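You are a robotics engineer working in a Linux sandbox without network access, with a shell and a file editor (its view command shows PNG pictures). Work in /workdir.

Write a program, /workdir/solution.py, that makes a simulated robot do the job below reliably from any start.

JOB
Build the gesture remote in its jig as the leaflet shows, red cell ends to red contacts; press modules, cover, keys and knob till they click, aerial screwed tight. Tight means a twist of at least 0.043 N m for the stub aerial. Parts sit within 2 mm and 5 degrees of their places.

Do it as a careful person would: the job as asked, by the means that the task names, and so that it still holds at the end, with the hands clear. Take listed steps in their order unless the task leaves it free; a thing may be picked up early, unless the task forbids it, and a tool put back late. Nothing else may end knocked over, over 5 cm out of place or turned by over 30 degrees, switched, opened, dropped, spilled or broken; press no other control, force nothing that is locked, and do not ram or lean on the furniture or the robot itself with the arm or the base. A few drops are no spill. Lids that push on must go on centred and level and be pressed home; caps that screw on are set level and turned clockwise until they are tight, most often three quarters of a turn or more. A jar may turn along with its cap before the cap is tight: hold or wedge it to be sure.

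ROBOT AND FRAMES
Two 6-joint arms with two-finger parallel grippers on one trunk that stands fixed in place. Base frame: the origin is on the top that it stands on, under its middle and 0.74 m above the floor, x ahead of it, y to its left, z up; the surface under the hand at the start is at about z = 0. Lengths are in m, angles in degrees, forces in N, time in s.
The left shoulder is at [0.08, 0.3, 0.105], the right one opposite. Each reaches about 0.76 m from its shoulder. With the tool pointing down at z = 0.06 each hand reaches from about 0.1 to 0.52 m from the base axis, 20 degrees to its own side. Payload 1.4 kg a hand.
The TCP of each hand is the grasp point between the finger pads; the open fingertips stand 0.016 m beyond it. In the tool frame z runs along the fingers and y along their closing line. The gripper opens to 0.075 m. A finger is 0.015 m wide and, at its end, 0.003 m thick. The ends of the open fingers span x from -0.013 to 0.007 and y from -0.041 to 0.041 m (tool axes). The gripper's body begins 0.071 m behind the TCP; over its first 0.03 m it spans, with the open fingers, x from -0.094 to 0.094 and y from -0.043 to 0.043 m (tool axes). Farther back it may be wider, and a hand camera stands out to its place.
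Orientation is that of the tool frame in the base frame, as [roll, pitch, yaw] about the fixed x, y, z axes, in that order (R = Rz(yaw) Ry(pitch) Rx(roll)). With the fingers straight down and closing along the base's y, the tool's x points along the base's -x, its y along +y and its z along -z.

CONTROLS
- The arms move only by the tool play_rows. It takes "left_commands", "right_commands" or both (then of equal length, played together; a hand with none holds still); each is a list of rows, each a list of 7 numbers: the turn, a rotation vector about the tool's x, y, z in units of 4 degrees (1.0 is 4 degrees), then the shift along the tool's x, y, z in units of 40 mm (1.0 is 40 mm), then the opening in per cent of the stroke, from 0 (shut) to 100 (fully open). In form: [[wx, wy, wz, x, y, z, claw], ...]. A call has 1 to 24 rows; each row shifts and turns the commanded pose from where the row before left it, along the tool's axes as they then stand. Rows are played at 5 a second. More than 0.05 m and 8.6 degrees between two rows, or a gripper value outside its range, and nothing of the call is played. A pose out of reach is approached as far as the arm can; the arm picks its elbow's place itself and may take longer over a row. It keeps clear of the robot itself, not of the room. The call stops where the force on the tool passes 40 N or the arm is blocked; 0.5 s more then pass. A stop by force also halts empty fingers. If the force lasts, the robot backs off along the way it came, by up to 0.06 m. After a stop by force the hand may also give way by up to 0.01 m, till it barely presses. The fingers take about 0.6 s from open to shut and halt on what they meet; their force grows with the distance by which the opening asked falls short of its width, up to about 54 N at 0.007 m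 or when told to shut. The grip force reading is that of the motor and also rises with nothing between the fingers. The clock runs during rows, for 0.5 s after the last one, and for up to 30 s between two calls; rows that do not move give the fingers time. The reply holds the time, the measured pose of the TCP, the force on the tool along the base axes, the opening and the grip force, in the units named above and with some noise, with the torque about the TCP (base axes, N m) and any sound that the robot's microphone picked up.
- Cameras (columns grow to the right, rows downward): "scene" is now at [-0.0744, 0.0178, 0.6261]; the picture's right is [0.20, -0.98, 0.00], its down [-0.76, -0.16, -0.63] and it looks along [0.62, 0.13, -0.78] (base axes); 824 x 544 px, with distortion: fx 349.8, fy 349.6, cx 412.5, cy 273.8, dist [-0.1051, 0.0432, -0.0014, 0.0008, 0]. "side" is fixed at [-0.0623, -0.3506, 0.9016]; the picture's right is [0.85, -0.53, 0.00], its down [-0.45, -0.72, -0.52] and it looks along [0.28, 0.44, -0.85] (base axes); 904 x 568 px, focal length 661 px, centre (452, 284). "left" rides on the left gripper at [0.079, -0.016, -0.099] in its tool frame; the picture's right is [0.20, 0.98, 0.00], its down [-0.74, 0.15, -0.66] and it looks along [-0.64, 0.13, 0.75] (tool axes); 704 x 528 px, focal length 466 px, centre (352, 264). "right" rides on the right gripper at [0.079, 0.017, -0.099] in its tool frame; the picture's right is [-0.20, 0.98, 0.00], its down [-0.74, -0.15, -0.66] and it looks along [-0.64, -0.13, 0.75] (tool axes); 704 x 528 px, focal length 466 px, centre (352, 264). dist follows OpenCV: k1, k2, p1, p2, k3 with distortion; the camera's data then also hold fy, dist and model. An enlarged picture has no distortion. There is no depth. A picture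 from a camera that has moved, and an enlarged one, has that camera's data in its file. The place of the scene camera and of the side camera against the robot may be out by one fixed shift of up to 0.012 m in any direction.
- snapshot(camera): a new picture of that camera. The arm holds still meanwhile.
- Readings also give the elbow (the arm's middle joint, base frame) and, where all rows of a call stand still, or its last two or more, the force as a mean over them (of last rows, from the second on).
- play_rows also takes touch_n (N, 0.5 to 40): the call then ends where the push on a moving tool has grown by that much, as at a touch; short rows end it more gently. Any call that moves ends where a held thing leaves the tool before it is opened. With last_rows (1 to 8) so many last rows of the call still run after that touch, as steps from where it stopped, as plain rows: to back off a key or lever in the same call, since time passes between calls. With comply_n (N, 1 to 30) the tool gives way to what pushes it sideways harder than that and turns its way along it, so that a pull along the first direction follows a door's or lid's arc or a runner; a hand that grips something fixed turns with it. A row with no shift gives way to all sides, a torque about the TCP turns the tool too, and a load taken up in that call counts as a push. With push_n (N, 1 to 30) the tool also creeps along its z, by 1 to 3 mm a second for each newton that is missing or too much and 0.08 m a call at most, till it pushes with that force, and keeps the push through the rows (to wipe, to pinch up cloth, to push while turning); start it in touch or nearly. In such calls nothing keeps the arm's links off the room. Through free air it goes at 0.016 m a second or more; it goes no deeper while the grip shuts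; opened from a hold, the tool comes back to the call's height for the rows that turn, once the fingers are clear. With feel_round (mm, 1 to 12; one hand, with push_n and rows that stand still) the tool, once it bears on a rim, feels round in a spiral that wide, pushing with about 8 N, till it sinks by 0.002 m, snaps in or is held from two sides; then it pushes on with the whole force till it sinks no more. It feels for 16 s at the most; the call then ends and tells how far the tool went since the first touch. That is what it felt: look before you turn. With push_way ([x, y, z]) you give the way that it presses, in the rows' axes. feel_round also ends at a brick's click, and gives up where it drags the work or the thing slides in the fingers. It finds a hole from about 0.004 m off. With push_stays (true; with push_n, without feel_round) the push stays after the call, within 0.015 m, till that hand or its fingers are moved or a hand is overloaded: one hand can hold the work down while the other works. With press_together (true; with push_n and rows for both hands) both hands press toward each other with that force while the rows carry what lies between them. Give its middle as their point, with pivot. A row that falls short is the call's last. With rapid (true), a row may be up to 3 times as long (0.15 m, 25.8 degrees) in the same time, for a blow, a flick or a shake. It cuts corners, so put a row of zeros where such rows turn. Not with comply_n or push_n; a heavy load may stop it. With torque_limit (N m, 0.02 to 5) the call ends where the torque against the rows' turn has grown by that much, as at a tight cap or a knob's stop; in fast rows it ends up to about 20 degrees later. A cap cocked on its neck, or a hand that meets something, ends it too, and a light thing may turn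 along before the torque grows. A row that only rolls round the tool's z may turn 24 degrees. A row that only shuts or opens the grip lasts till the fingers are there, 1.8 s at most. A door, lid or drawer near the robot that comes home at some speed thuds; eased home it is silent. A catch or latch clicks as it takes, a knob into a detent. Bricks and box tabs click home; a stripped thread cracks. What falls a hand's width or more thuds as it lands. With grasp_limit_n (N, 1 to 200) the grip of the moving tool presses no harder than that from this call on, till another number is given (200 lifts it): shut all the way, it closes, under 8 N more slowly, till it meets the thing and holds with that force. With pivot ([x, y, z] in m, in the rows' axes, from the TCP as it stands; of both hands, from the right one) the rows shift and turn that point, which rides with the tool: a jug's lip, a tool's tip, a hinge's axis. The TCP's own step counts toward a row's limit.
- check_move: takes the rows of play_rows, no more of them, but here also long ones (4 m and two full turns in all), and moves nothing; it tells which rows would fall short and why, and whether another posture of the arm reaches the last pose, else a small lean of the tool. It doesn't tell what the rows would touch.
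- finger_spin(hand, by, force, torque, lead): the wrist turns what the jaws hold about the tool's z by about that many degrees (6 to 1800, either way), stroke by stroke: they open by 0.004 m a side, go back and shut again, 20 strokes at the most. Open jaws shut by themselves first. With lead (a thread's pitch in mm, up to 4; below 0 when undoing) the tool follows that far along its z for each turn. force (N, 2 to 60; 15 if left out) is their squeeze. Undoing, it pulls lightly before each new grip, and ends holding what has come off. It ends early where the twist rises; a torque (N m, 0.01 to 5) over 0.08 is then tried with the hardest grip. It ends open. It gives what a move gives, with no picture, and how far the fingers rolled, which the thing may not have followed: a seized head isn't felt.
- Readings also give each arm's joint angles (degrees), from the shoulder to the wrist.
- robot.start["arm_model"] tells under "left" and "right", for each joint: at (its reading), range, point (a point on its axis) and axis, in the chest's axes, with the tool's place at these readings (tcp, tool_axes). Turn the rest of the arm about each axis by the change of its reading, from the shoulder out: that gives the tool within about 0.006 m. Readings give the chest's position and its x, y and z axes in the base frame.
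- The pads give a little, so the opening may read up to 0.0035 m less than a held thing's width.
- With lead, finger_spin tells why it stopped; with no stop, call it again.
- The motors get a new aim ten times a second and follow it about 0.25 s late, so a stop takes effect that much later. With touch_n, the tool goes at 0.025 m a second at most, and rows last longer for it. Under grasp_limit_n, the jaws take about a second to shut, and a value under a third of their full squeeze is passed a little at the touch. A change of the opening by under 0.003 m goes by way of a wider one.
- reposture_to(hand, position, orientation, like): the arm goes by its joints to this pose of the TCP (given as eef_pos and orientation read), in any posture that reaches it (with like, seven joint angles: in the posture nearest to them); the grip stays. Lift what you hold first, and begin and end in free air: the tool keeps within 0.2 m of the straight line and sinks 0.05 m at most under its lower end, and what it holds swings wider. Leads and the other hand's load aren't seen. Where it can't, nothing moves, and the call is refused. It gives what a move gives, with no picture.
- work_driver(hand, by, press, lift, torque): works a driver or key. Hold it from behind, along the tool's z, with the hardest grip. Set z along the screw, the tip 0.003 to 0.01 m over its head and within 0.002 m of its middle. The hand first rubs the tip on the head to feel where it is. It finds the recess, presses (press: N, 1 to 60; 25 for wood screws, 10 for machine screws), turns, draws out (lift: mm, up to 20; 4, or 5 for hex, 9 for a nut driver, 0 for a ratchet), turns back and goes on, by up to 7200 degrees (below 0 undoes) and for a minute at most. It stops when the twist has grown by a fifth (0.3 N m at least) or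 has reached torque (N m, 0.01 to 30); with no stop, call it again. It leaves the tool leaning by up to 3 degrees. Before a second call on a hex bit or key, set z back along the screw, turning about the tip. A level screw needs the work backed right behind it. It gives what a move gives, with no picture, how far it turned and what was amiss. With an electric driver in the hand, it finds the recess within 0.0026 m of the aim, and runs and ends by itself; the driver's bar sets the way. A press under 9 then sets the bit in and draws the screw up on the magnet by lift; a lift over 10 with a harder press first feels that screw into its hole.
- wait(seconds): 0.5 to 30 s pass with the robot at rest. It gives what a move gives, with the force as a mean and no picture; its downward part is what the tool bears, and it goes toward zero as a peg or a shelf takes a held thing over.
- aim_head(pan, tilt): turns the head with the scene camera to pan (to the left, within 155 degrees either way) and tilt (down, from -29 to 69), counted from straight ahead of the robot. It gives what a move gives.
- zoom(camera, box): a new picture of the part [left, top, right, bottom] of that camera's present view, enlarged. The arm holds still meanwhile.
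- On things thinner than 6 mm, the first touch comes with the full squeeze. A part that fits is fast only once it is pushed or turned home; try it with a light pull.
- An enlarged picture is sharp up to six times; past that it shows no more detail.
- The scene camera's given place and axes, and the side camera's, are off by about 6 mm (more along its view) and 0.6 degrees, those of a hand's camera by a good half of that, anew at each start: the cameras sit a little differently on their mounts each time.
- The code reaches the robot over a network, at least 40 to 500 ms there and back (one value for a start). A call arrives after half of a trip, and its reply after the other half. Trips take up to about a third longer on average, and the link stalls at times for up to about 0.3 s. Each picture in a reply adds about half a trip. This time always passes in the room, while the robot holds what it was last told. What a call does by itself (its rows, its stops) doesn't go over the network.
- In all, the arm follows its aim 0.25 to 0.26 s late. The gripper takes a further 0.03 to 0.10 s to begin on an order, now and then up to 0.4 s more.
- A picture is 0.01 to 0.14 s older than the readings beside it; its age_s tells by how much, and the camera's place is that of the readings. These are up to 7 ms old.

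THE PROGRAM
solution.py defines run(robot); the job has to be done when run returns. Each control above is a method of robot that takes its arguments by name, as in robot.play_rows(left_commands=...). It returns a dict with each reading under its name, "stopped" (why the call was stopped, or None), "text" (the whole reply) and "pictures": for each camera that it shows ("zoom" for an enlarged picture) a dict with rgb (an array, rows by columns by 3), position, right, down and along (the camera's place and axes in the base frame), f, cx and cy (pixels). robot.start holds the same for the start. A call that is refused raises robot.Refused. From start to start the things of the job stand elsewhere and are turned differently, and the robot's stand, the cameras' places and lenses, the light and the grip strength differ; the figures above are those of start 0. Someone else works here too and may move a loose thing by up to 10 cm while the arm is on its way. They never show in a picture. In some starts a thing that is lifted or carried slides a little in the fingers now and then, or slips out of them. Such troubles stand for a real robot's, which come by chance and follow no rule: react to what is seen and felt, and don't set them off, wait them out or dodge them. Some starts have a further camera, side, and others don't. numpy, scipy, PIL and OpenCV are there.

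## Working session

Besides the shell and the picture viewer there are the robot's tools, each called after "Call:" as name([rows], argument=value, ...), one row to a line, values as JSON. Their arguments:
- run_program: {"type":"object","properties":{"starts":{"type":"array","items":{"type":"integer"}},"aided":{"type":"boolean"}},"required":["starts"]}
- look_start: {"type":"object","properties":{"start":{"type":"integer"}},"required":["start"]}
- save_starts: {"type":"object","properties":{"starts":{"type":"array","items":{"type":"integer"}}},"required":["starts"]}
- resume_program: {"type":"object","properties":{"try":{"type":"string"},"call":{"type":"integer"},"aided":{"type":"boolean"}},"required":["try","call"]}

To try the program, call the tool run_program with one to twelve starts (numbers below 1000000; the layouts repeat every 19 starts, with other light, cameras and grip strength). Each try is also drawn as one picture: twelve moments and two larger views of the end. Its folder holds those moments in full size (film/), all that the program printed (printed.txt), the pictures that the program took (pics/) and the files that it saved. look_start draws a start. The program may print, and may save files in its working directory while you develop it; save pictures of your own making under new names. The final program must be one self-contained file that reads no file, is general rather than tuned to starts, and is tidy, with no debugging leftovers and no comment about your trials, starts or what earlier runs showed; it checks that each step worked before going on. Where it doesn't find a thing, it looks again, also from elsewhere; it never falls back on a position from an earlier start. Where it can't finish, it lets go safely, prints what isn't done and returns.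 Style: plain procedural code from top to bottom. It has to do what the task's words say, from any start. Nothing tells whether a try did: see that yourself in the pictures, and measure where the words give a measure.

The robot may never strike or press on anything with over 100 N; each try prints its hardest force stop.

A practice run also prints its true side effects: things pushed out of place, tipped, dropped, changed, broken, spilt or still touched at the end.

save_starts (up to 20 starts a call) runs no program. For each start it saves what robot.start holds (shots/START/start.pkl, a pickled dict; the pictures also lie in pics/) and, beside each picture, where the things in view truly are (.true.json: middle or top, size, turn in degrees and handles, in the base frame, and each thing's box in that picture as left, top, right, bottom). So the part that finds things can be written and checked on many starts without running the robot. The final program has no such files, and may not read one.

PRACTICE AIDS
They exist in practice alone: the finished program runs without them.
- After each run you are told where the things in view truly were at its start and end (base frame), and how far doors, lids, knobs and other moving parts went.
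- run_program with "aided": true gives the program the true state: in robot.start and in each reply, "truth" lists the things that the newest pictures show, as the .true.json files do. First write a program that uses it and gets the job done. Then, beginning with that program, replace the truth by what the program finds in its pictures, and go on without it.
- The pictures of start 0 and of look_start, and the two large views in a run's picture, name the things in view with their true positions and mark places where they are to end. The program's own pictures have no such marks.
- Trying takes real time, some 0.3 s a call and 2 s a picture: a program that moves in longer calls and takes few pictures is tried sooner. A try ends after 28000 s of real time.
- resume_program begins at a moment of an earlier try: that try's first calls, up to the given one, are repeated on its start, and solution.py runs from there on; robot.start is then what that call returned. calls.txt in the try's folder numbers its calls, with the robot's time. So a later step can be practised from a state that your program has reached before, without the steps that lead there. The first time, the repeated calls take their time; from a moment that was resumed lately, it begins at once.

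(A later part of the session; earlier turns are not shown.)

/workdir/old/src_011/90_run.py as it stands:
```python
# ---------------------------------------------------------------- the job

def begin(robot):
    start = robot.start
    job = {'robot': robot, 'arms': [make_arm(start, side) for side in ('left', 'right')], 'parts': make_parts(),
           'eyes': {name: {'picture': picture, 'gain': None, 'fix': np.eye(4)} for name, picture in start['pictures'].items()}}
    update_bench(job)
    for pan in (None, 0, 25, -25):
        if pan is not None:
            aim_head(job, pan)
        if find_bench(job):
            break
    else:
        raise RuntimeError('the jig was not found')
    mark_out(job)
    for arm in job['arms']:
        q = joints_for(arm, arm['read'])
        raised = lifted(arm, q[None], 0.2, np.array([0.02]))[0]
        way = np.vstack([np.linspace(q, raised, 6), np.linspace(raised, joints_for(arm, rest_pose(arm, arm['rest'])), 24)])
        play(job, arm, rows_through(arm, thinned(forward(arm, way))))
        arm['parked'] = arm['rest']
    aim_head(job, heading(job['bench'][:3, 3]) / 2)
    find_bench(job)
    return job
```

```bash
cd /workdir && cat src/45_motion.py src/50_views.py
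```

```text
# ---------------------------------------------------------------- moving

def note_reply(job, reply):
    for arm in job['arms']:
        if arm['side'] + '_eef_pos' in reply:
            arm['read'], arm['opening'] = reading(reply, arm['side']), reply[arm['side'] + '_grip_width']
            arm['borne'], arm['twist'] = reply[arm['side'] + '_wrist_force'][2], -arm['read'][:3, 2] @ reply[arm['side'] + '_torque']
    if any(sound in str(reply.get('heard')) for sound in ('snap', 'click')) and job['at work']['kind'] in CLICKING:
        job['at work']['fast'] = True
    log_reply(job, reply)  #DEV
    return reply


def command_for(arm, T):
    """The pose to ask for, so that the tool truly gets to T."""
    q = joints_to_reach(arm, inverse(arm['fix']) @ T)
    if np.isnan(q).any():
        raise RuntimeError('a pose is out of reach')
    return forward(arm, q)


def rows_through(arm, commands, stride=0.04):
    rows = []
    for A, B in zip([arm['read']] + list(commands), commands):
        step, (mm, degrees) = difference(B, A), apart(B, A)
        count = int(max(mm * MM / stride, degrees / 8)) + 1
        stations = [nudged(A, step * k / count) for k in range(count + 1)]
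        for first, second in zip(stations, stations[1:]):
            D = inverse(first) @ second
            rows.append(np.r_[np.degrees(rotation_vector(D[:3, :3])) / 4, D[:3, 3] / 0.04])
    return rows


def play(job, arm, rows, still=0, **options):
    """Play rows, and make sure that nothing was lost or run into on the way."""
    rows = [[float(x) for x in row] + [arm['claw']] for row in list(rows) + [np.zeros(6)] * still]
    arm['parked'] = None
    for first in range(0, len(rows), 24):
        reply = note_reply(job, job['robot'].play_rows(**{arm['side'] + '_commands': rows[first:first + 24]}, **options))
        part, emptied = arm['held'], 'left the tool' in str(reply['stopped'])
        if part is not None and (emptied or arm['opening'] < 4 * MM):
            arm['held'] = None
            raise RuntimeError('the %s slipped from the fingers' % part['name'])
        if part is not None and arm['opening'] < arm['held width'] - 5 * MM:
            arm['held width'] = arm['opening']
            raise RuntimeError('the %s turned in the fingers' % part['name'])
        if emptied:
            return
        if reply['stopped'] and not {'touch_n', 'feel_round'} & set(options):
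            raise RuntimeError('the %s hand was stopped' % arm['side'])


def glide(job, arm, T, still=1, stride=0.04, **options):
    play(job, arm, rows_through(arm, [command_for(arm, T)], stride), still, **options)


def settle(job, arm, T, within=0.6, tries=3):
    """Correct the hand till it stands within so many mm of a pose."""
    for _ in range(tries):
        mm, degrees = apart(hand_pose(arm), T)
        if mm < within and degrees < 1.5 * within:
            break
        glide(job, arm, T, still=2)


def miss(arm, T):
    """How far the fingertips, or what they hold, are from where the tool pose T would have them, in mm."""
    tip = FINGERTIP * UP if arm['held'] is None else arm['in hand'][:3, 3]
    return (carry(hand_pose(arm), tip) - carry(T, tip)) / MM


def sink(job, arm, T, rises, square_within=0.5):
    """Come down on a pose by way of these heights in mm, mending at each what the joints' friction left of the last step.

    The wrist has the most play, so it is left alone while it is nearly square. False if the hand came down on something.
    """
    least = np.inf
    for rise in rises:
        aim, now = shifted(T, rise * MM * UP), hand_pose(arm)
        if miss(arm, aim)[2] > 0:
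            glide(job, arm, shifted(now, -miss(arm, aim) * MM) if apart(aim, now)[1] < square_within else aim, stride=0.012)
            log(job, '   sink', rise, miss(arm, T), (difference(hand_pose(arm), T) * DEV_UNITS)[3:], 'F', arm['borne'])  #DEV
            least = min(least, arm['borne'])
            if arm['borne'] > least + 9 or miss(arm, aim)[2] > 10:
                return False
    return True


def set_opening(arm, width):
    arm['claw'] = float(np.clip(width / 0.075 * 100, 0, 100))


def lifted(arm, q, floor, pull):
    """Joint angles with the tool at least that high and drawn in, leaning it outward as far as the wrist needs."""
    T = forward(arm, q)
    across = turn(UP, np.degrees(q[:, 0])) @ ASIDE
    spots = T[:, :3, 3] + np.clip(floor - T[:, 2, 3], 0, None)[:, None] * UP - pull[:, None] * np.cross(across, UP)
    trials = joints_for(arm, pose(spots, turn(across, -np.arange(0, 62, 2.0)[:, None]) @ T[:, :3, :3]))
    fits = joint_room(trials) >= np.minimum(joint_room(q) - 0.01, 1.0)
    return np.where(fits.any(0)[:, None], trials[fits.argmax(0), np.arange(len(q))], q)


def above(arm, T, rise):
    """A pose that far over T, leant outward if the arm needs it."""
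    q = joints_for(arm, command_for(arm, T))[None]
    return arm['fix'] @ true_pose(arm, lifted(arm, q, forward(arm, q)[0, 2, 3] + rise, np.zeros(1))[0])


def lift(job, arm, rise):
    """Rise straight out of a tight place: the joints that turn back are led through their play at once."""
    q, top = joints_for(arm, arm['read']), above(arm, hand_pose(arm), rise)
    goal = joints_for(arm, command_for(arm, top))
    lead = np.clip(goal - q, -1.5 * JOINT_PLAY, 1.5 * JOINT_PLAY)
    play(job, arm, rows_through(arm, forward(arm, np.linspace(q, goal, int(rise / 0.008) + 2)[1:] + lead)), 1)
    if miss(arm, top)[2] < -6:
        glide(job, arm, top)


def load_points(arm):
    """Points on the hand and what it holds, in the tool frame."""
    points = hand_points(np.eye(4), max(arm['opening'], arm['claw'] * 0.00075 * (arm['held'] is None)), 0.0)[::3]
    if arm['held'] is None:
        return points
    shape = arm['held']['shape']
    grid = np.stack(np.meshgrid(*[np.linspace(a, b, int((b - a) / 0.025) + 2) for a, b in zip(shape['low'], shape['high'])]), -1)
    return np.vstack([points, carry(arm['in hand'], grid.reshape(-1, 3))])


def route(job, arm, goal):
    """Joint angles on a way up, across and down to the goal's, clear of everything."""
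    start = joints_for(arm, arm['read'])
    ends = forward(arm, np.array([start, goal]))
    mm, degrees = apart(*ends)
    far = mm > 60 or degrees > 30
    chart = widened(height_map(fixed_things(job) + loose_things(job, arm['held']), np.array([0.2, 0.0]), 0.8, 0.005), 0.012)
    share = np.linspace(0, 1, int(max(mm / 25, np.degrees(np.abs(goal - start)).max() / 5)) + 2)
    between, points, best = start + share[:, None] * (goal - start), load_points(arm), (np.inf, None)
    for floor in np.arange(ends[:, 2, 3].min(), 0.27, 0.015):
        for pull in (0, 0.04, -0.04, 0.08, -0.09):
            if 10 * (floor + abs(pull)) < best[0]:
                way = lifted(arm, between, floor, pull * np.clip(3 * np.sin(np.pi * share), 0, 1))
                swept = carry(true_pose(arm, way), points)
                sunk = np.maximum(heights_at(chart, swept) + 0.012, 0.072 * far) - swept[..., 2]
                risk = np.clip(np.maximum(sunk.max(1), 0.015 - body_gap(arm, way)), 0, 0.02).sum()
                cost = 10 * (floor + abs(pull)) + 100 * risk
                best = min(best, (cost, way), key=lambda pair: pair[0])
    rise = [lifted(arm, np.array([q] * 4), np.linspace(z, forward(arm, top)[2, 3], 5)[:4], np.zeros(4))
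            for q, z, top in [(start, ends[0, 2, 3], best[1][0]), (goal, ends[1, 2, 3], best[1][-1])]]
    return np.vstack([rise[0], best[1], rise[1][::-1]])


def thinned(commands):
    """The poses without those that a single row can pass by."""
    kept = [commands[0]]
    for here, then in zip(commands[1:], commands[2:]):
        mm, degrees = apart(then, kept[-1])
        legs = np.diff([kept[-1][:3, 3], here[:3, 3], then[:3, 3]], axis=0)
        if mm > 39 or degrees > 7.9 or np.linalg.norm(np.cross(*legs)) > 0.004 * max(mm * MM, 0.002):
            kept.append(here)
    return kept[1:] + [commands[-1]]


def travel(job, arm, T):
    """Take the hand to a pose by a safe way, with the other arm parked."""
    if apart(hand_pose(arm), T)[0] > 60:
        arm['fix'] = np.eye(4)
    goal = joints_for(arm, command_for(arm, T))
    for _ in range(3):
        play(job, arm, rows_through(arm, thinned(forward(arm, route(job, arm, goal)))), 1)
        mm, degrees = apart(hand_pose(arm), T)
        if mm < 20 and degrees < 6:
            return settle(job, arm, T, 2.5)
        log(job, 'travel fell short', mm, degrees)  #DEV
    raise RuntimeError('the %s hand did not get through' % arm['side'])


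def park(job, arm, short_by=0):
    """Put an arm aside, out of the other's way and the scene camera's."""
    swing = max(arm['rest'] - short_by, -25)
    if arm['parked'] != swing:
        travel(job, arm, rest_pose(arm, swing))
        arm['parked'] = swing


def take_turn(job, arm):
    """Clear the bench for this arm."""
    for other in job['arms']:
        if other is not arm:
            park(job, other)


# ---------------------------------------------------------------- cameras, and where they truly are

MAT_TINT = np.log([COLOURS['mat'][0] / COLOURS['mat'][1], 1, COLOURS['mat'][2] / COLOURS['mat'][1]])
GROUND, SURROUND = make_shape(TABLE), make_shape(JIG + MAT)


def arm_of(job, camera):
    return next((arm for arm in job['arms'] if arm['side'] == camera), None)


def camera_now(job, camera):
    arm, eye = arm_of(job, camera), job['eyes'][camera]
    return hand_pose(arm) @ arm['mount'] @ arm['camera'] if arm else camera_pose(eye['picture']) @ eye['fix']


def zoom_box(job, camera, point, span):
    """The part of a camera's view that shows about that many metres round a point."""
    picture = job['eyes'][camera]['picture']
    x, y, z = carry(inverse(camera_now(job, camera)), point)
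    flat, size = np.array([x, y]) / z, np.array(picture['rgb'].shape[1::-1])
    if picture.get('dist') is not None:
        flat = flat * (1 + picture['dist'][0] * (flat @ flat) + picture['dist'][1] * (flat @ flat) ** 2)
    half = size / 2 * np.clip(span / z * picture['f'] / size[1], 1 / 6, 1)
    centre = np.clip(flat * picture['f'] + [picture['cx'], picture['cy']], half, size - half)
    return [int(round(v)) for v in np.r_[centre - half, centre + half]]


def take_view(job, camera, point=None, span=None):
    """A new view from a camera: the whole of it, or enlarged round a point."""
    arm, eye = arm_of(job, camera), job['eyes'][camera]
    if point is None:
        picture = eye['picture'] = note_reply(job, job['robot'].snapshot(camera=camera))['pictures'][camera]
    else:
        picture = note_reply(job, job['robot'].zoom(camera=camera, box=zoom_box(job, camera, point, span)))['pictures']['zoom']
    view = {**make_view(picture, (1, 1, 1) if eye['gain'] is None else eye['gain']), 'camera': camera}
    if arm:
        arm['read'] = view['T'] @ inverse(arm['camera'])
        aim_view(job, view)
    else:
        view['T'] = view['T'] @ eye['fix']
    return view


def aim_view(job, view):
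    """Put a hand's view where that hand is now known to be, with the hand and its load in front."""
    arm = arm_of(job, view['camera'])
    view['T'], view['in front'] = camera_now(job, arm['side']), [(make_shape(finger_solids(arm['opening']) + PALM), hand_pose(arm))]


def bench_things(job):
    return [(job['bench shape'], job['bench']), (GROUND, job['bench'])]


def picture_grid(view, count=30):
    return np.stack(np.meshgrid(*[np.linspace(3, size - 4, count) for size in view['size']]), -1).reshape(-1, 2)


def gain_from_mat(colours):
    """The gains that give the mat its known tint, from colours that are mostly the mat's."""
    bright = colours[colours.sum(1) >= np.median(colours.sum(1))] + 1.0
    return np.exp(MAT_TINT - np.median(np.log(bright / bright[:, 1:2]), 0)).astype(np.float32)


def balance_colours(job, view):
    """Learn a camera's colour cast from the mat."""
    grid = picture_grid(view, 50)
    expected = look_along(view, bench_things(job) + loose_things(job) + view['in front'], grid)[4]
    colours = sample(cv2.blur(view['raw'], (5, 5)).astype(np.float32), grid[expected == PALETTE.index('mat')])
    greenness = np.log((colours[:, 1] + 1) / (colours[:, 0] + 1))
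    if len(colours) > 50:
        view['gain'] = job['eyes'][view['camera']]['gain'] = gain_from_mat(colours[np.abs(greenness - np.median(greenness)) < 0.12])


def find_bench(job):
    """Find the mat and the jig on it; they fix the frame in which everything else is measured."""
    view = take_view(job, 'scene')
    step = 4 * MM
    x, y = np.meshgrid(np.arange(0.0, 0.72, step), np.arange(-0.8, 0.8, step))
    pixels = project(view, np.stack([x, y, 0 * x + MAT_TOP], -1))
    plan = sample(smooth_image(view, 1.0), pixels) + 1
    usable = in_picture(view, pixels) & (plan.sum(2) > 0.5 * np.median(plan.sum(2)))
    greenness = np.log(plan[..., 1] / plan[..., 0])
    mat_level = np.percentile(greenness[usable], 92)
    is_mat = usable & (np.abs(greenness - mat_level) < 0.12)
    view['gain'] = job['eyes']['scene']['gain'] = gain_from_mat(plan[is_mat])
    evidence = np.where(is_mat, 1.0, np.where(usable & (greenness < mat_level), -1.0, 0.0)).astype(np.float32)
    u, v = np.meshgrid(np.arange(-55, 56) * step, np.arange(-100, 101) * step)
    best = (-np.inf, None)
    for facing in range(-105, -74, 3):
        right, away, _ = np.moveaxis(np.stack([u, v, 0 * u], -1) @ turn(UP, facing) / MM, -1, 0)
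        pattern = np.where((np.abs(right) < 340) & (np.abs(away - 15) < 160), 1.0, -1.0)
        pattern[(np.abs(right) < 92) & (np.abs(away) < 60)] = -3.0
        _, score, _, (column, row) = cv2.minMaxLoc(cv2.matchTemplate(evidence, pattern.astype(np.float32), cv2.TM_CCORR))
        best = max(best, (score, pose([x[0, column + 55], y[row + 100, 0], MAT_TOP], turn(UP, facing))), key=lambda pair: pair[0])
    shape, T = job['bench shape'], best[1]
    T = fit_edges([view], shape, T, [(GROUND, T)], weights=spread(12, 1.2), reaches=(8, 5, 3), count=900)[0]
    close = take_view(job, 'scene', T[:3, 3], 0.2)
    T = coarse_align(close, shape, T, [(GROUND, T)], 25)
    T, share, _ = fit_edges([view, close], shape, T, [(GROUND, T)], weights=spread(12, 1.2), reaches=(6, 4, 3, 2), count=900)
    log(job, 'bench', share, T[:3, 3] / MM, heading(T[:3, 0]))  #DEV
    if share < 0.25:
        return False
    job['bench'] = pose(at_height(view, project(view, T[:3, 3]), MAT_TOP), turn(UP, heading(T[:3, 0])))
    job['eyes']['scene']['fix'] = inverse(view['T'] @ inverse(job['eyes']['scene']['fix'])) @ job['bench'] @ inverse(T) @ view['T']
    return True


def held_things(arm):
    return [] if arm['held'] is None else [(arm['held']['shape'], hand_pose(arm) @ arm['in hand'])]


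def locate_hand(job, arm, view, mm=2.0, degrees=0.5, learn=False):
    """Correct where a hand is taken to be, by the bench in its view. Gives the share of the bench's edges that were met."""
    shape, bench, hand = job['bench shape'], job['bench'], hand_pose(arm)
    others = [(GROUND, bench)] + loose_things(job, arm['held']) + held_things(arm)
    prior = weights_from(spread(mm, degrees), hand[:3, 3] - bench[:3, 3])
    scale = view['f'] / job['eyes'][arm['side']]['picture']['f']
    reaches = [int(r * scale ** 0.7) for r in (14, 8, 4, 3)]
    fits = [fit_edges([view], shape, bench, others, bench, prior, reaches, 700)]
    for further in (0, -0.01, 0.01) if learn else ():
        for T, reach, twists in ((bench, 70, (-5, -2.5, 0, 2.5, 5)), (max(fits, key=lambda fit: fit[1])[0], 28, (-1.5, 0, 1.5))):
            T = coarse_align(view, shape, shifted(T, further * view['T'][:3, 2]), others, reach, twists)
            fits.append(fit_edges([view], shape, T, others, bench, prior, reaches, 500))
    T, share, weights = max(fits, key=lambda fit: fit[1])
    log(job, 'locate', arm['side'], share, difference(bench @ inverse(T) @ hand, hand) * DEV_UNITS)  #DEV
    if share > 0.2:
        arm['fix'] = bench @ inverse(T) @ arm['fix']
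        aim_view(job, view)
        if learn:
            seen = weights_from(weights - 0.99 * prior, bench[:3, 3] - hand[:3, 3])
            arm['sightings'].append((joints_for(arm, arm['read']), view['T'], loosened(seen, spread(0.5, 0.15))))
    return share


def locate_remote(job, arm, view):
    """Correct a hand's place by the remote alone, which has a little play in its jig."""
    bench = job['bench']
    others = [(SURROUND, bench), (GROUND, bench)] + loose_things(job, arm['held']) + held_things(arm)
    scale = view['f'] / job['eyes'][arm['side']]['picture']['f']
    T, share, _ = fit_edges([view], job['remote shape'], bench, others, bench, spread([0.7, 0.7, 0.3], [0.15, 0.15, 0.5]),
                            [int(r * scale ** 0.7) for r in (5, 3, 2)], 700)
    log(job, 'remote', share, difference(T, bench) * DEV_UNITS)  #DEV
    if share > 0.25:
        arm['fix'] = bench @ inverse(T) @ arm['fix']
        aim_view(job, view)


def locate_fingers(job, arm, views):
    """Learn how the camera sits on the hand, from the fingers in its views; the last of these is new."""
    camera, along = arm['camera'], arm['camera'][:3, 2]
    shots = [({**view, 'T': camera, 'in front': []}, make_shape(finger_solids(view['opening']))) for view in views]
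    axes = np.kron(np.eye(2), camera[:3, :3])
    prior = weights_from(axes @ spread([3, 3, 6], 0.3) @ axes.T, camera[:3, 3])

    def fit(shot, T, reaches):
        return fit_edges([shot[0]], shot[1], T, [], np.eye(4), prior, reaches)

    starts = [fit(shots[-1], coarse_align(*shots[-1], pose(depth * MM * along), [], 24), (8, 4, 3)) for depth in range(-12, 13, 3)]
    starts = [inverse(arm['mount'])] + [T for T, _, _ in sorted(starts, key=lambda start: -start[1])[:2]]
    fits = max(([fit(shot, T, (4, 3)) for shot in shots] for T in starts), key=lambda fits: sum(share for _, share, _ in fits))
    weights = [share ** 2 * loosened(weights, spread(0.3, 0.1)) for _, share, weights in fits]
    pull = sum(weight @ difference(T, np.eye(4)) for weight, (T, _, _) in zip(weights, fits))
    arm['mount'] = inverse(nudged(np.eye(4), np.linalg.solve(prior / 100 + sum(weights), pull)))
    log(job, 'fingers', arm['side'], np.array([100 * fit[1] for fit in fits]), carry(inverse(arm['mount']), [0, 0, 0.012]) / MM - [0, 0, 12])  #DEV
    aim_view(job, views[-1])


def viewpoint(job, arm, target, swivel=0, pitch=0, lean=0, distance=0.08):
    """A pose from which the hand's camera sees a point, as near as can be to the one wished for."""
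    wish = np.array([swivel, pitch, lean, distance])
    trials = np.stack(np.meshgrid(swivel + np.arange(-60, 61, 20), np.arange(-20, 61, 10), [0, lean],
                                  np.arange(0.08, 0.36, 0.02)), -1).reshape(-1, 4)
    T = tool_pose(target, heading(target - arm['foot']) + trials[:, 0], trials[:, 1], trials[:, 2])
    T = shifted(T, -trials[:, 3:] * (T[:, :3, :3] @ unit(np.array([-0.45, 0, 1]))) - 0.045 * T[:, :3, 0])
    chart = widened(height_map(fixed_things(job) + loose_things(job, arm['held']), target, 0.5, 0.005), 0.02)
    swept = carry(T, load_points(arm))
    clear = (swept[..., 2] > np.maximum(heights_at(chart, swept) + 0.015, 0.085)).all(1)
    q = joints_to_reach(arm, T)
    clear &= (joint_room(q) > 4) & (body_gap(arm, q) > 0.015)
    cost = np.where(clear, np.sum(((trials - wish) / [30, 15, 15, 0.05]) ** 2, 1), np.inf)
    if not np.isfinite(cost.min()):
        raise RuntimeError('no place to look from')
    return T[cost.argmin()]


def calibrate_arm(job, arm):
    """Look at the tray from several sides to learn the arm's errors."""
    take_turn(job, arm)
    views = []
    for count, wish in enumerate([(0, 5, 0), (70, 0, 0), (20, 30, 18), (-20, 0, -18), (-70, 0, 0)]):
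        set_opening(arm, (0.075, 0.02)[count % 2])
        travel(job, arm, viewpoint(job, arm, carry(job['bench'], 0.01 * UP), *wish))
        view = {**take_view(job, arm['side']), 'opening': arm['opening']}
        views.append(view)
        if not arm['sightings']:
            balance_colours(job, view)
        locate_fingers(job, arm, views)
        locate_hand(job, arm, view, *((6, 1.5) if arm['sightings'] else (12, 4)), learn=True)
        log_view(job, 'calibrate', view, bench_things(job)[:1] + view['in front'])  #DEV
        if arm['sightings']:
            calibrate(arm)
        arm['fix'] = np.eye(4)
    log(job, 'errors', arm['errors'] / ERROR_SIZES)  #DEV
    if len(arm['sightings']) < 2:
        raise RuntimeError('the %s hand could not see the tray' % arm['side'])
```

```bash
cd /workdir && cat src/70_skills.py src/90_run.py
```

```text
# ---------------------------------------------------------------- taking, carrying and setting down

GRIP_FORCE = 40


def look_at(job, arm, part):
    """Measure a loose part from the hand; that it lies on mat or table also tells the hand's height. False if it is not there."""
    shape = part['shape']
    before = part['T']  #DEV
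    middle, big = carry(part['T'], shape['middle']), shape['radius'] > 0.05
    view = take_view(job, arm['side']) if big else take_view(job, arm['side'], middle, 0.06 + shape['radius'])
    set_exposure(job, view)
    locate_hand(job, arm, view, [2.0, 2.0, 0.2], 0.1)
    if big:
        found = max((refine(job, view, part, part['T'], tilt, (0, -3, 3)) for tilt in (1.5, 5)), key=lambda one: one['share'])
        found = found if found['share'] > 0.25 and found['fill'] > 0.3 else None
    else:
        found = search(job, view, part, project(view, middle), 0.022) or by_outline(job, view, part)
    log_view(job, 'look ' + part['name'], view, [(shape, found['T'])] if found else [], name=part['name'], before=before)  #DEV
    log(job, 'look', part['name'], found and (found['share'], found['fill']), found and (carry(found['T'], shape['middle']) - middle) / MM, found and angle_between(found['T'][:3, 2], UP), found and lowest(part, found['T']) / MM)  #DEV
    part['T'] = found['T'] if found else None
    if found:
        shift = way_to_ground(view, part, part['T'])
        part['T'], arm['fix'] = shifted(part['T'], shift), shifted(arm['fix'], 0.7 * shift)
    return found is not None


def widest_gap(job, part, T, width, gaps):
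    """The first of the gaps, in mm beside a part, that leaves the fingers clear of other things; else the last."""
    charts = surroundings(job, T[:3, 3], part)
    return MM * next((gap for gap in gaps if crowding(charts, T[None], np.array([width]), gap * MM)[0] < 1), gaps[-1])


def let_go(job, arm, gap, rise=0.03):
    set_opening(arm, arm['held width'] + 2 * gap)
    arm['held'] = None
    play(job, arm, [], 2)
    lift(job, arm, rise)


def look_again(job, part, swivel):
    """Measure a part that seems beyond any grip from near by."""
    middle = carry(part['T'], part['shape']['middle'])
    arm = min(job['arms'], key=lambda arm: abs(np.linalg.norm(middle - arm['foot']) - 0.35))
    take_turn(job, arm)
    set_opening(arm, 0.05)
    travel(job, arm, viewpoint(job, arm, middle, swivel))
    if not look_at(job, arm, part):
        raise RuntimeError('the %s is not where it was' % part['name'])


def hover(job, part):
    """Plan a grip unlike those tried before, and bring the hand over the part till what it sees no longer changes the plan."""
    looked = None
    part['shunned'] += part.pop('aimed at', [])
    for count in range(6):
        plan = plan_part(job, part, looked if count > 2 else None)
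        if plan is None:
            log(job, 'plan', part['name'], 'none', carry(part['T'], part['shape']['middle']) / MM, angle_between(part['T'][:3, 2], UP))  #DEV
            if count == 0:
                look_again(job, part, 50 * (part['tries'] % 3 - 1))
            add_rough_grips(part)
            plan = plan_part(job, part)
        if plan is None:
            raise RuntimeError('no way to grip the %s' % part['name'])
        arm, target = plan['arm'], plan['from'] @ part['grips'][plan['grip']]
        rise = max(0.03, carry(part['T'], part['shape']['corners'])[:, 2].max() + 0.015 - (target[2, 3] - FINGERTIP))
        mm, degrees = apart(hand_pose(arm), above(arm, target, rise))
        log(job, 'plan', part['name'], arm['side'], plan['cost'], plan['home'], 'tilt', angle_between(target[:3, 2], -UP), mm, degrees, 'rough' * int(part['costs'][plan['grip']] >= ROUGH), '' if plan['home'] else ('to', carry(plan['to'], part['shape']['middle']) / MM, angle_between(plan['to'][:3, 2], UP)))  #DEV
        part['aimed at'] = [target]
        if looked is arm and mm < 20 and degrees < 25:
            return plan, target, rise
        take_turn(job, arm)
        set_opening(arm, part['widths'][plan['grip']] + 0.012)
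        travel(job, arm, above(arm, target, rise))
        if not look_at(job, arm, part):
            raise RuntimeError('the %s is not where it was' % part['name'])
        looked = arm
    raise RuntimeError('found no steady way to grip the %s' % part['name'])


def pick_up(job, part):
    """Take a part, and give the plan for it."""
    plan, target, rise = hover(job, part)
    arm, width = plan['arm'], part['widths'][plan['grip']]
    gap = widest_gap(job, part, target, width, (5, 3.5, 2.5))
    set_opening(arm, width + 2 * gap)
    settle(job, arm, above(arm, target, rise), 2.0, 1)
    if sink(job, arm, target, (rise / MM - 8, 14, 9, 4, 0), 0.8) and 1.5 < miss(arm, target)[2] < 2.6:
        sink(job, arm, target, [0], 0.8)
    if np.linalg.norm(miss(arm, target)) > 3.5:
        lift(job, arm, 0.03)
        raise RuntimeError('the fingers did not get round the %s' % part['name'])
    arm['claw'], arm['held width'] = 0.0, width
    play(job, arm, [], 3, grasp_limit_n=GRIP_FORCE)
    log(job, 'grip', width / MM, arm['opening'] / MM, miss(arm, target), 'gap', gap / MM)  #DEV
    if part['costs'][plan['grip']] >= ROUGH:
        arm['held width'] = np.clip(arm['opening'], part['widths'].min(), width)
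    if not -4 * MM < arm['opening'] - arm['held width'] < 2.5 * MM:
        arm['held width'] = max(width, arm['opening'])
        let_go(job, arm, gap)
        raise RuntimeError('the fingers missed the %s' % part['name'])
    off = carry(inverse(hand_pose(arm)), target[:3, 3]) * [1, 0, 1]
    arm['held'], arm['in hand'], arm['taken at'] = part, pose(off) @ inverse(part['grips'][plan['grip']]), hand_pose(arm)
    arm['taken level'], part['T'] = lowest(part, part['T']), None
    lift(job, arm, 0.03)
    return plan


def look_in_hand(job, arm, mm=2.0):
    """Measure how the held part lies in the fingers; where it may have slid, search more widely.

    The distance of a small part shows only roughly in its size, so what the grip told of it still counts.
    """
    part = arm['held']
    shape, big = part['shape'], part['shape']['radius'] > 0.05
    middle = carry(hand_pose(arm) @ arm['in hand'], shape['middle'])
    view = take_view(job, arm['side'], None if big else middle, 0.028 + 1.6 * shape['radius'])
    hand, others, size, fits = hand_pose(arm), bench_things(job), view['f'] / 0.14 * MM, []
    pads, axes = carry(hand, 0.012 * UP), np.kron(np.eye(2), hand[:3, :3])
    for slide, pitch in [(mm, 0)] + [(4.0, pitch) for pitch in (0, -12, 12, -25, 25, -40, 40)]:
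        if not fits or fits[0][1] < 0.45:
            guess = nudged(hand @ arm['in hand'], np.r_[0, 0, 0, hand[:3, 1] * np.radians(pitch / (1 + 2 * big))], pads)
            weights = weights_from(axes @ spread([slide, 0.8, slide], [1.5, 2 * slide, 1.5]) @ axes.T, pads - guess[:3, 3])
            T = coarse_align(view, shape, guess, others, int(2.5 * slide * size))
            fits.append(fit_edges([view], shape, T, others, guess, weights, [max(2, int(r * size)) for r in (1.8, 1.0, 0.5, 0.4)]))
    T, share, _ = max(fits, key=lambda fit: fit[1] * (1 if fit is fits[0] else 0.8))
    log(job, 'in hand', part['name'], share, difference(inverse(hand) @ T, arm['in hand']) * DEV_UNITS, 'w', arm['opening'] / MM, np.array([100 * fit[1] for fit in fits[:8 * (len(fits) > 1)]]))  #DEV
    log_view(job, 'hand ' + part['name'], view, [(shape, T)] + view['in front'])  #DEV
    if share > 0.22:
        moved, sight = carry(T, shape['middle']) - carry(hand @ arm['in hand'], shape['middle']), unit(middle - view['T'][:3, 3])
        doubt = 0.5 * (not big and np.linalg.norm(np.cross(moved, sight)) < 2.5 * MM)
        arm['in hand'] = inverse(hand) @ shifted(T, -doubt * (moved @ sight) * sight)


def set_down(job, arm, T, level):
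    """Set the held part down with the tool at about T, on a surface at that level."""
    part = arm['held']
    travel(job, arm, above(arm, T, 0.03))
    look_in_hand(job, arm)
    T = shifted(T, UP * (level - lowest(part, T @ arm['in hand'])))
    if sink(job, arm, T, (20, 13, 6), 1.0):
        glide(job, arm, T, touch_n=6)
    part['T'] = hand_pose(arm) @ arm['in hand']
    let_go(job, arm, widest_gap(job, part, hand_pose(arm), arm['held width'], (6, 4, 2.5)))
    look_at(job, arm, part)


def put_back(job):
    """Set whatever a hand still holds down where it was taken from."""
    for arm in job['arms']:
        if arm['held'] is not None:
            set_down(job, arm, arm['taken at'], arm['taken level'])


# ---------------------------------------------------------------- the job

MOST_TRIES = 12


def make_job(robot):
    start, parts = robot.start, make_parts()
    job = {'robot': robot, 'arms': [make_arm(start, side) for side in ('left', 'right')], 'parts': parts, 'at work': parts[0],
           'eyes': {name: {'picture': picture, 'gain': None, 'fix': np.eye(4)} for name, picture in start['pictures'].items()}}
    update_bench(job)
    return job


def get_ready(job):
    """Find the jig, swing the arms aside, find the parts and calibrate the arms."""
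    for pan in (None, 0, 25, -25):
        if pan is not None:
            aim_head(job, pan)
        if find_bench(job):
            break
    else:
        raise RuntimeError('the jig was not found')
    mark_out(job)
    for arm in job['arms']:
        q = joints_for(arm, arm['read'])
        raised = lifted(arm, q[None], 0.2, np.array([0.02]))[0]
        way = np.vstack([np.linspace(q, raised, 6), np.linspace(raised, joints_for(arm, rest_pose(arm, arm['rest'])), 24)])
        play(job, arm, rows_through(arm, thinned(forward(arm, way))))
        arm['parked'] = arm['rest']
    aim_head(job, heading(job['bench'][:3, 3]) / 2)
    find_bench(job)
    survey(job, job['parts'])
    for arm in job['arms']:
        calibrate_arm(job, arm)
    checkpoint(job, 'calibrated')  #DEV


def handle(job, part):
    """Take a part once: to its place, or to where it can be gripped better."""
    put_back(job)
    job['at work'] = part
    if part['T'] is None:
        seek(job, part)
    if look_over(job, part):
        return
    plan = pick_up(job, part)
    tool = plan['to'] @ part['grips'][plan['grip']]
    if plan['home']:
        fit_part(job, plan['arm'], tool)
    else:
        set_down(job, plan['arm'], tool, lowest(part, plan['to']))


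def build(job):
    """Work through the leaflet's steps; one that cannot be finished ends the work."""
    for kind in ('cell', 'board', 'module', 'cover', 'key', 'knob', 'aerial'):
        while left := [part for part in job['parts'] if part['kind'] == kind and not part['done']]:
            part = min(left, key=lambda part: part['tries'] // 3)
            if part['tries'] >= MOST_TRIES:
                raise RuntimeError('gave up on the %s' % part['name'])
            part['tries'] += 1
            try:
                handle(job, part)
            except (RuntimeError, ValueError, job['robot'].Refused) as trouble:
                print('Trying again: %s.' % trouble)
                log_trouble(job, trouble)  #DEV
            checkpoint(job, 'after ' + part['name'])  #DEV


def clear_away(job):
    """Leave both hands empty and clear of the work."""
    for _ in range(3):
        try:
            put_back(job)
            for arm in job['arms']:
                if 'rest' in arm:
                    park(job, arm)
            return
        except (RuntimeError, ValueError, job['robot'].Refused) as trouble:
            print('While clearing away: %s.' % trouble)


def run(robot):
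    robot = Counting(robot)  #DEV
    job = make_job(robot)
    try:
        get_ready(job)
        build(job)
    except (RuntimeError, ValueError, robot.Refused) as trouble:
        print('Stopped: %s.' % trouble)
        log_trouble(job, trouble)  #DEV
    clear_away(job)
    left = [part['name'] for part in job['parts'] if not part['done']]
    print('Not fitted: %s.' % ', '.join(left) if left else 'The remote is built.')
    log_end(job)  #DEV
```

```bash
cd /workdir && cat src/75_fit.py
```

```text
# ---------------------------------------------------------------- fitting parts, and checking them

AIM_OFFSETS = np.array([(0, 0, 0), (0, 0, 0), (0.9, 0, 0), (-0.9, 0, 0), (0, 0.9, 0), (0, -0.9, 0)]) * MM
CAUGHT_ABOVE = {'board': 3.0, 'module': 4.4, 'key': 3.2, 'knob': 4.4, 'aerial': 5.5}
SEATED_WITHIN = {'cell': 3.0, 'board': 2.2, 'aerial': 8.0}
COVER_PRESSES = [(7, -18), (-38, -8), (37, -18)]
SCREW_GRIP, SCREW_PITCH, TIGHT_TWIST = 25, MM, 0.085


def fine_turns(part):
    """The turns that leave a part the same; those of a round one in half degrees."""
    turns = part['turns']
    return turns if len(turns) < 12 else pose(R=rotation(np.arange(720)[:, None] * rotation_vector(turns[1, :3, :3]) / 30))


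def tool_for(arm, goal, like):
    """The tool pose that puts the held part at the goal, turned so that the tool stands most as in like."""
    tools = goal @ fine_turns(arm['held']) @ inverse(arm['in hand'])
    return tools[apart(tools, like)[1].argmin()]


def look_at_remote(job, arm):
    view = take_view(job, arm['side'])
    set_exposure(job, view)
    locate_hand(job, arm, view)
    locate_remote(job, arm, view)
    log_view(job, 'aim', view, [(job['remote shape'], job['bench'])])  #DEV
    return view


def aim_part(job, arm, like, mm):
    """The tool's pose that puts the held part where it is to be let go, by the hand's own view of both."""
    part = arm['held']
    look_at_remote(job, arm)
    look_in_hand(job, arm, mm)
    T = tool_for(arm, release_pose(job, part), like)
    mm, degrees = apart(T, like)
    log(job, 'aimed', mm, degrees)  #DEV
    crowded = (mm > 5 or degrees > 10) and np.isinf(
        crowding(surroundings(job, T[:3, 3], part), shifted(T, 2 * MM * UP)[None], np.array([arm['held width']]), MM)[0])
    if crowded or joint_room(joints_to_reach(arm, T)) < 0:
        raise RuntimeError('the %s lies awkwardly in the fingers' % part['name'])
    return T


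def push(job, arm, force, **options):
    down = hand_pose(arm)[:3, :3].T @ -UP
    play(job, arm, [], 8, push_n=force, push_way=[float(x) for x in down], **options)


def lower_cell(job, arm, T):
    """The flat end dips in first and is drawn up to its contact; the cell is then levelled, so that the nub clears the other."""
    redward, tipped_in = goal_of(job, arm['held'])[:3, 0], dipped(job, arm['held'], T)
    sink(job, arm, tipped_in, (13, 10, 7, 4.5))
    log(job, 'dipped', apart(hand_pose(arm), T)[1], miss(arm, tipped_in), 'F', arm['borne'])  #DEV
    for along in (3.5, 6):
        glide(job, arm, shifted(tipped_in, (4 * UP - along * redward) * MM), stride=0.003)
    log(job, 'drawn', miss(arm, T))  #DEV
    glide(job, arm, shifted(T, (min(miss(arm, T) @ redward, 0) * redward + UP) * MM), stride=0.002)
    for _ in range(2):
        if miss(arm, T)[2] > 0.8:
            glide(job, arm, shifted(hand_pose(arm), -miss(arm, T)[2] * MM * UP), stride=0.003)


def enter(job, arm, like):
    """Lower the held part into its place; where it catches on the rim, feel round for the way in, or draw back and aim anew."""
    part = arm['held']
    kind, entry = part['kind'], (part['entry'] - CELL_DROP * (part['kind'] == 'cell')) / MM
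    square, clear = 0.2 if part['shape']['radius'] > 0.05 else 0.5, 38 if kind == 'cover' else entry + 12
    travel(job, arm, above(arm, like, (clear + 5) * MM))
    checkpoint(job, 'over ' + part['name'], like)  #DEV
    for offset in AIM_OFFSETS:
        T = aim_part(job, arm, like, 2.0)
        settle(job, arm, above(arm, T, (clear + 3) * MM), 1.5, 2)
        sink(job, arm, T, (clear, clear - 3, 24, 17, entry + 6), square)
        T = aim_part(job, arm, like, 0.8)
        if np.linalg.norm(miss(arm, T)[:2]) > 4:
            lift(job, arm, (clear - entry) * MM)
            continue
        if kind == 'cell':
            lower_cell(job, arm, T)
        else:
            T = shifted(T, turn(UP, heading(T[:3, 0])) @ offset)
            sink(job, arm, T, entry + np.array([4, 2.7, 1.6]), square)
            for rise in (0.9, 0.2):
                if np.linalg.norm(miss(arm, T)[:2]) > 0.5:
                    sink(job, arm, T, [entry + rise], square)
            log(job, 'over', part['name'], miss(arm, T), offset / MM)  #DEV
            glide(job, arm, shifted(hand_pose(arm), -(miss(arm, T)[2] + 0.5) * MM * UP), 3, 0.003)
        log(job, 'lowered', part['name'], miss(arm, T))  #DEV
        log_truth(job, part, arm)  #DEV
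        if miss(arm, T)[2] > CAUGHT_ABOVE.get(kind, np.inf):
            push(job, arm, 8, feel_round=3)
            log(job, 'felt', part['name'], miss(arm, T), part['fast'], job['robot'].last['text'][:300].replace('\n', ' '))  #DEV
        if part['fast'] or miss(arm, T)[2] < CAUGHT_ABOVE.get(kind, np.inf):
            return
        lift(job, arm, (clear + 3 - miss(arm, T)[2]) * MM)
    raise RuntimeError('the %s did not go in' % part['name'])


def fit_at_place(job, view, part):
    """Measure a part that should sit in its place. Gives how far it is off in the picture, in mm at its worst corner."""
    shape, goal = part['shape'], goal_of(job, part)
    others, size, fits = bench_things(job), view['f'] / 0.15 * MM, []
    for rise, dip in [(0, 0), (0.5, 0), (1, 0)] + [(0.3, 8), (0.47, 13), (0.47, -13)] * (part['kind'] == 'cell'):
        guess = nudged(goal, np.r_[rise * part['entry'] * UP, -np.radians(dip) * goal[:3, 1]])
        T = coarse_align(view, shape, guess, others, int(3 * size)) if rise else guess
        weights = weights_from(spread([1.5, 1.5, 0.5 + rise], [3 + 5 * rise, 3 + 5 * rise, 3]), guess[:3, :3] @ shape['middle'])
        T, share, _ = fit_edges([view], shape, T, others, guess, weights, [max(2, int(r * size)) for r in (1.8, 1.0, 0.5, 0.4)])
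        fits.append((share * (0.92 if rise else 1) + 0.5 * agreement(job, view, part, T)[1], share, T))
    _, share, T = max(fits, key=lambda fit: fit[0])
    part['T'], alike = T, T @ fine_turns(part)
    moved = carry(alike[apart(alike, goal)[1].argmin()], shape['corners']) - carry(goal, shape['corners'])
    off = np.linalg.norm(np.cross(moved, unit(goal[:3, 3] - view['T'][:3, 3])), axis=1).max() / MM
    log(job, 'placed', part['name'], np.array([100 * fit[0] for fit in fits]), share, difference(T, goal) * DEV_UNITS, 'off', off)  #DEV
    return off if share > 0.25 else np.inf


def look_at_place(job, arm, part):
    shape, part['T'] = part['shape'], goal_of(job, part)
    view = look_at_remote(job, arm)
    if shape['radius'] < 0.05:
        view = take_view(job, arm['side'], carry(part['T'], shape['middle']), 0.03 + 1.6 * shape['radius'])
    off = fit_at_place(job, view, part)
    log_view(job, 'placed ' + part['name'], view, [(shape, part['T'])])  #DEV
    log_truth(job, part)  #DEV
    return off


def press(job, arm, part, spot):
    """Press on a part's top with the shut fingertips, till it clicks."""
    top = COVER_HEIGHT * MM if part['kind'] == 'cover' else part['shape']['high'][2]
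    point, R = carry(goal_of(job, part), np.r_[np.array(spot) * MM, top]), hand_pose(arm)[:3, :3]
    T = pose(point - R @ [1.5 * MM, 0, FINGERTIP], R)
    arm['claw'] = 0.0
    play(job, arm, [], 3)
    settle(job, arm, above(arm, T, 0.022), 1.5, 2)
    sink(job, arm, T, (17, 13, 9, 5), 1.0)
    glide(job, arm, shifted(hand_pose(arm), -miss(arm, T)[2] * MM * UP), 1, 0.003)
    for force in (10, 18, 26):
        if not part['fast']:
            push(job, arm, force)
            log(job, 'pressed', force, miss(arm, T), part['fast'])  #DEV
    set_opening(arm, 0.004)
    lift(job, arm, 0.02)
    set_opening(arm, 0.04)
    lift(job, arm, 0.012)


def swivel(job, arm, T, first, last):
    """Turn the hand clockwise about the stud, from and to so many degrees past the pose T. Gives the twist at the end."""
    stud = carry(job['bench'], np.r_[STUD, 0] * MM)
    angles = np.linspace(first, last, int(abs(last - first) / 7) + 2)[1:]
    poses = [nudged(T, -np.r_[SCREW_PITCH * angle / 360 * UP, np.radians(angle) * UP], stud) for angle in angles]
    play(job, arm, rows_through(arm, [command_for(arm, P) for P in poses]), 2)
    return arm['twist']


def gap_under(job, arm, part):
    """How far the aerial's foot stands above its seat, in mm."""
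    look_at_remote(job, arm)
    goal = goal_of(job, part)
    view = take_view(job, arm['side'], carry(goal, 0.012 * UP), 0.025)
    reaches = [max(2, int(reach * view['f'] / 0.15 * MM)) for reach in (2.5, 1.0, 0.5, 0.4)]
    T, share, _ = fit_edges([view], part['shape'], shifted(goal, 1.5 * MM * UP), bench_things(job), goal,
                            spread([0.5, 0.5, 3], 1), reaches)
    log(job, 'gap under', share, difference(T, goal) * DEV_UNITS)  #DEV
    log_view(job, 'foot', view, [(part['shape'], T)])  #DEV
    return difference(T, goal)[2] / MM


def screw_on(job, arm, part):
    """Turn the aerial stroke by stroke till it is down and tight, and let go of it.

    The grip is so light that it slips before the thread can strip. The twist counts beyond what the open hand reads.
    """
    part['T'], arm['held'], start, twists, idle = goal_of(job, part), None, hand_pose(arm), [0.0], []
    checkpoint(job, 'set aerial')  #DEV
    for _ in range(1600 // STROKE):
        arm['claw'] = 0.0
        play(job, arm, [], 3, grasp_limit_n=SCREW_GRIP)
        gripped, T = arm['opening'] > 0.6 * arm['held width'], hand_pose(arm)
        twists.append(np.mean([swivel(job, arm, T, first, first + STROKE / 3) for first in np.arange(3) * STROKE / 3]))
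        set_opening(arm, arm['held width'] + 0.012)
        play(job, arm, [], 2)
        swivel(job, arm, start, STROKE, -6)
        idle.append(swivel(job, arm, start, -6, 0))
        settle(job, arm, start, 0.8, 2)
        log(job, 'spin', np.degrees(joints_for(arm, arm['read'])), 'twist', twists[-1], 'idle', idle[-1], np.median(idle), gripped, miss(arm, start))  #DEV
        part['fast'] = min(twists[-2:]) - np.median(idle) > TIGHT_TWIST and gap_under(job, arm, part) < 1.5
        if part['fast'] or not gripped:
            break
    let_go(job, arm, 0.02, 0.075)


def check_part(job, arm, part):
    """Look whether a part sits in its place, pressing it home if it has yet to click; mark it as done if it does."""
    kind, off = part['kind'], look_at_place(job, arm, part)
    for spot in COVER_PRESSES if kind == 'cover' else [(0, 0)] if kind in CLICKING else []:
        if not part['fast'] and off < part['entry'] / MM + 3:
            press(job, arm, part, spot)
            off = look_at_place(job, arm, part)
    part['done'] = off < SEATED_WITHIN[kind] if kind in ('cell', 'board') else part['fast']
    log(job, 'DONE' if part['done'] else 'NOT YET', part['name'], 'fast', part['fast'], 'off', off)  #DEV
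    update_bench(job)
    return off


def fit_part(job, arm, like):
    """Set the held part in its place, make it fast, let go and check it."""
    part = arm['held']
    kind = part['kind']
    enter(job, arm, like)
    for force in (7, 11, 16) if kind in CLICKING else [] if kind == 'cell' else [4]:
        if not part['fast']:
            push(job, arm, force)
            log(job, 'pushed', force, miss(arm, tool_for(arm, goal_of(job, part), like)), part['fast'])  #DEV
    if kind == 'aerial':
        screw_on(job, arm, part)
    else:
        part['T'], gap = goal_of(job, part), widest_gap(job, part, hand_pose(arm), arm['held width'], (5, 4, 3, 2.5, 2))
        log(job, 'release gap', gap / MM)  #DEV
        let_go(job, arm, gap)
    check_part(job, arm, part)


def look_over(job, part):
    """Give a part that lies about in its place another look and another press or turn. False if it must come out again."""
    mm, degrees = apart(part['T'] @ fine_turns(part), goal_of(job, part))
    if not np.any((mm < part['entry'] / MM + 2) & (degrees < 15)):
        return False
    costs, goals = fittings(job, part)
    a, g = np.unravel_index((costs + part['costs']).argmin(), costs.shape)
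    arm, tool = job['arms'][a], goals[a, g] @ part['grips'][g]
    take_turn(job, arm)
    set_opening(arm, part['widths'][g] + 0.014)
    travel(job, arm, above(arm, tool, 0.07 if part['kind'] == 'aerial' else 0.04))
    if check_part(job, arm, part) < SEATED_WITHIN['aerial'] and part['kind'] == 'aerial':
        arm['held width'] = part['widths'][g]
        sink(job, arm, tool, (55, 40, 25, 12, 5, 2), 0.8)
        screw_on(job, arm, part)
        check_part(job, arm, part)
        return True
    return part['done']
```

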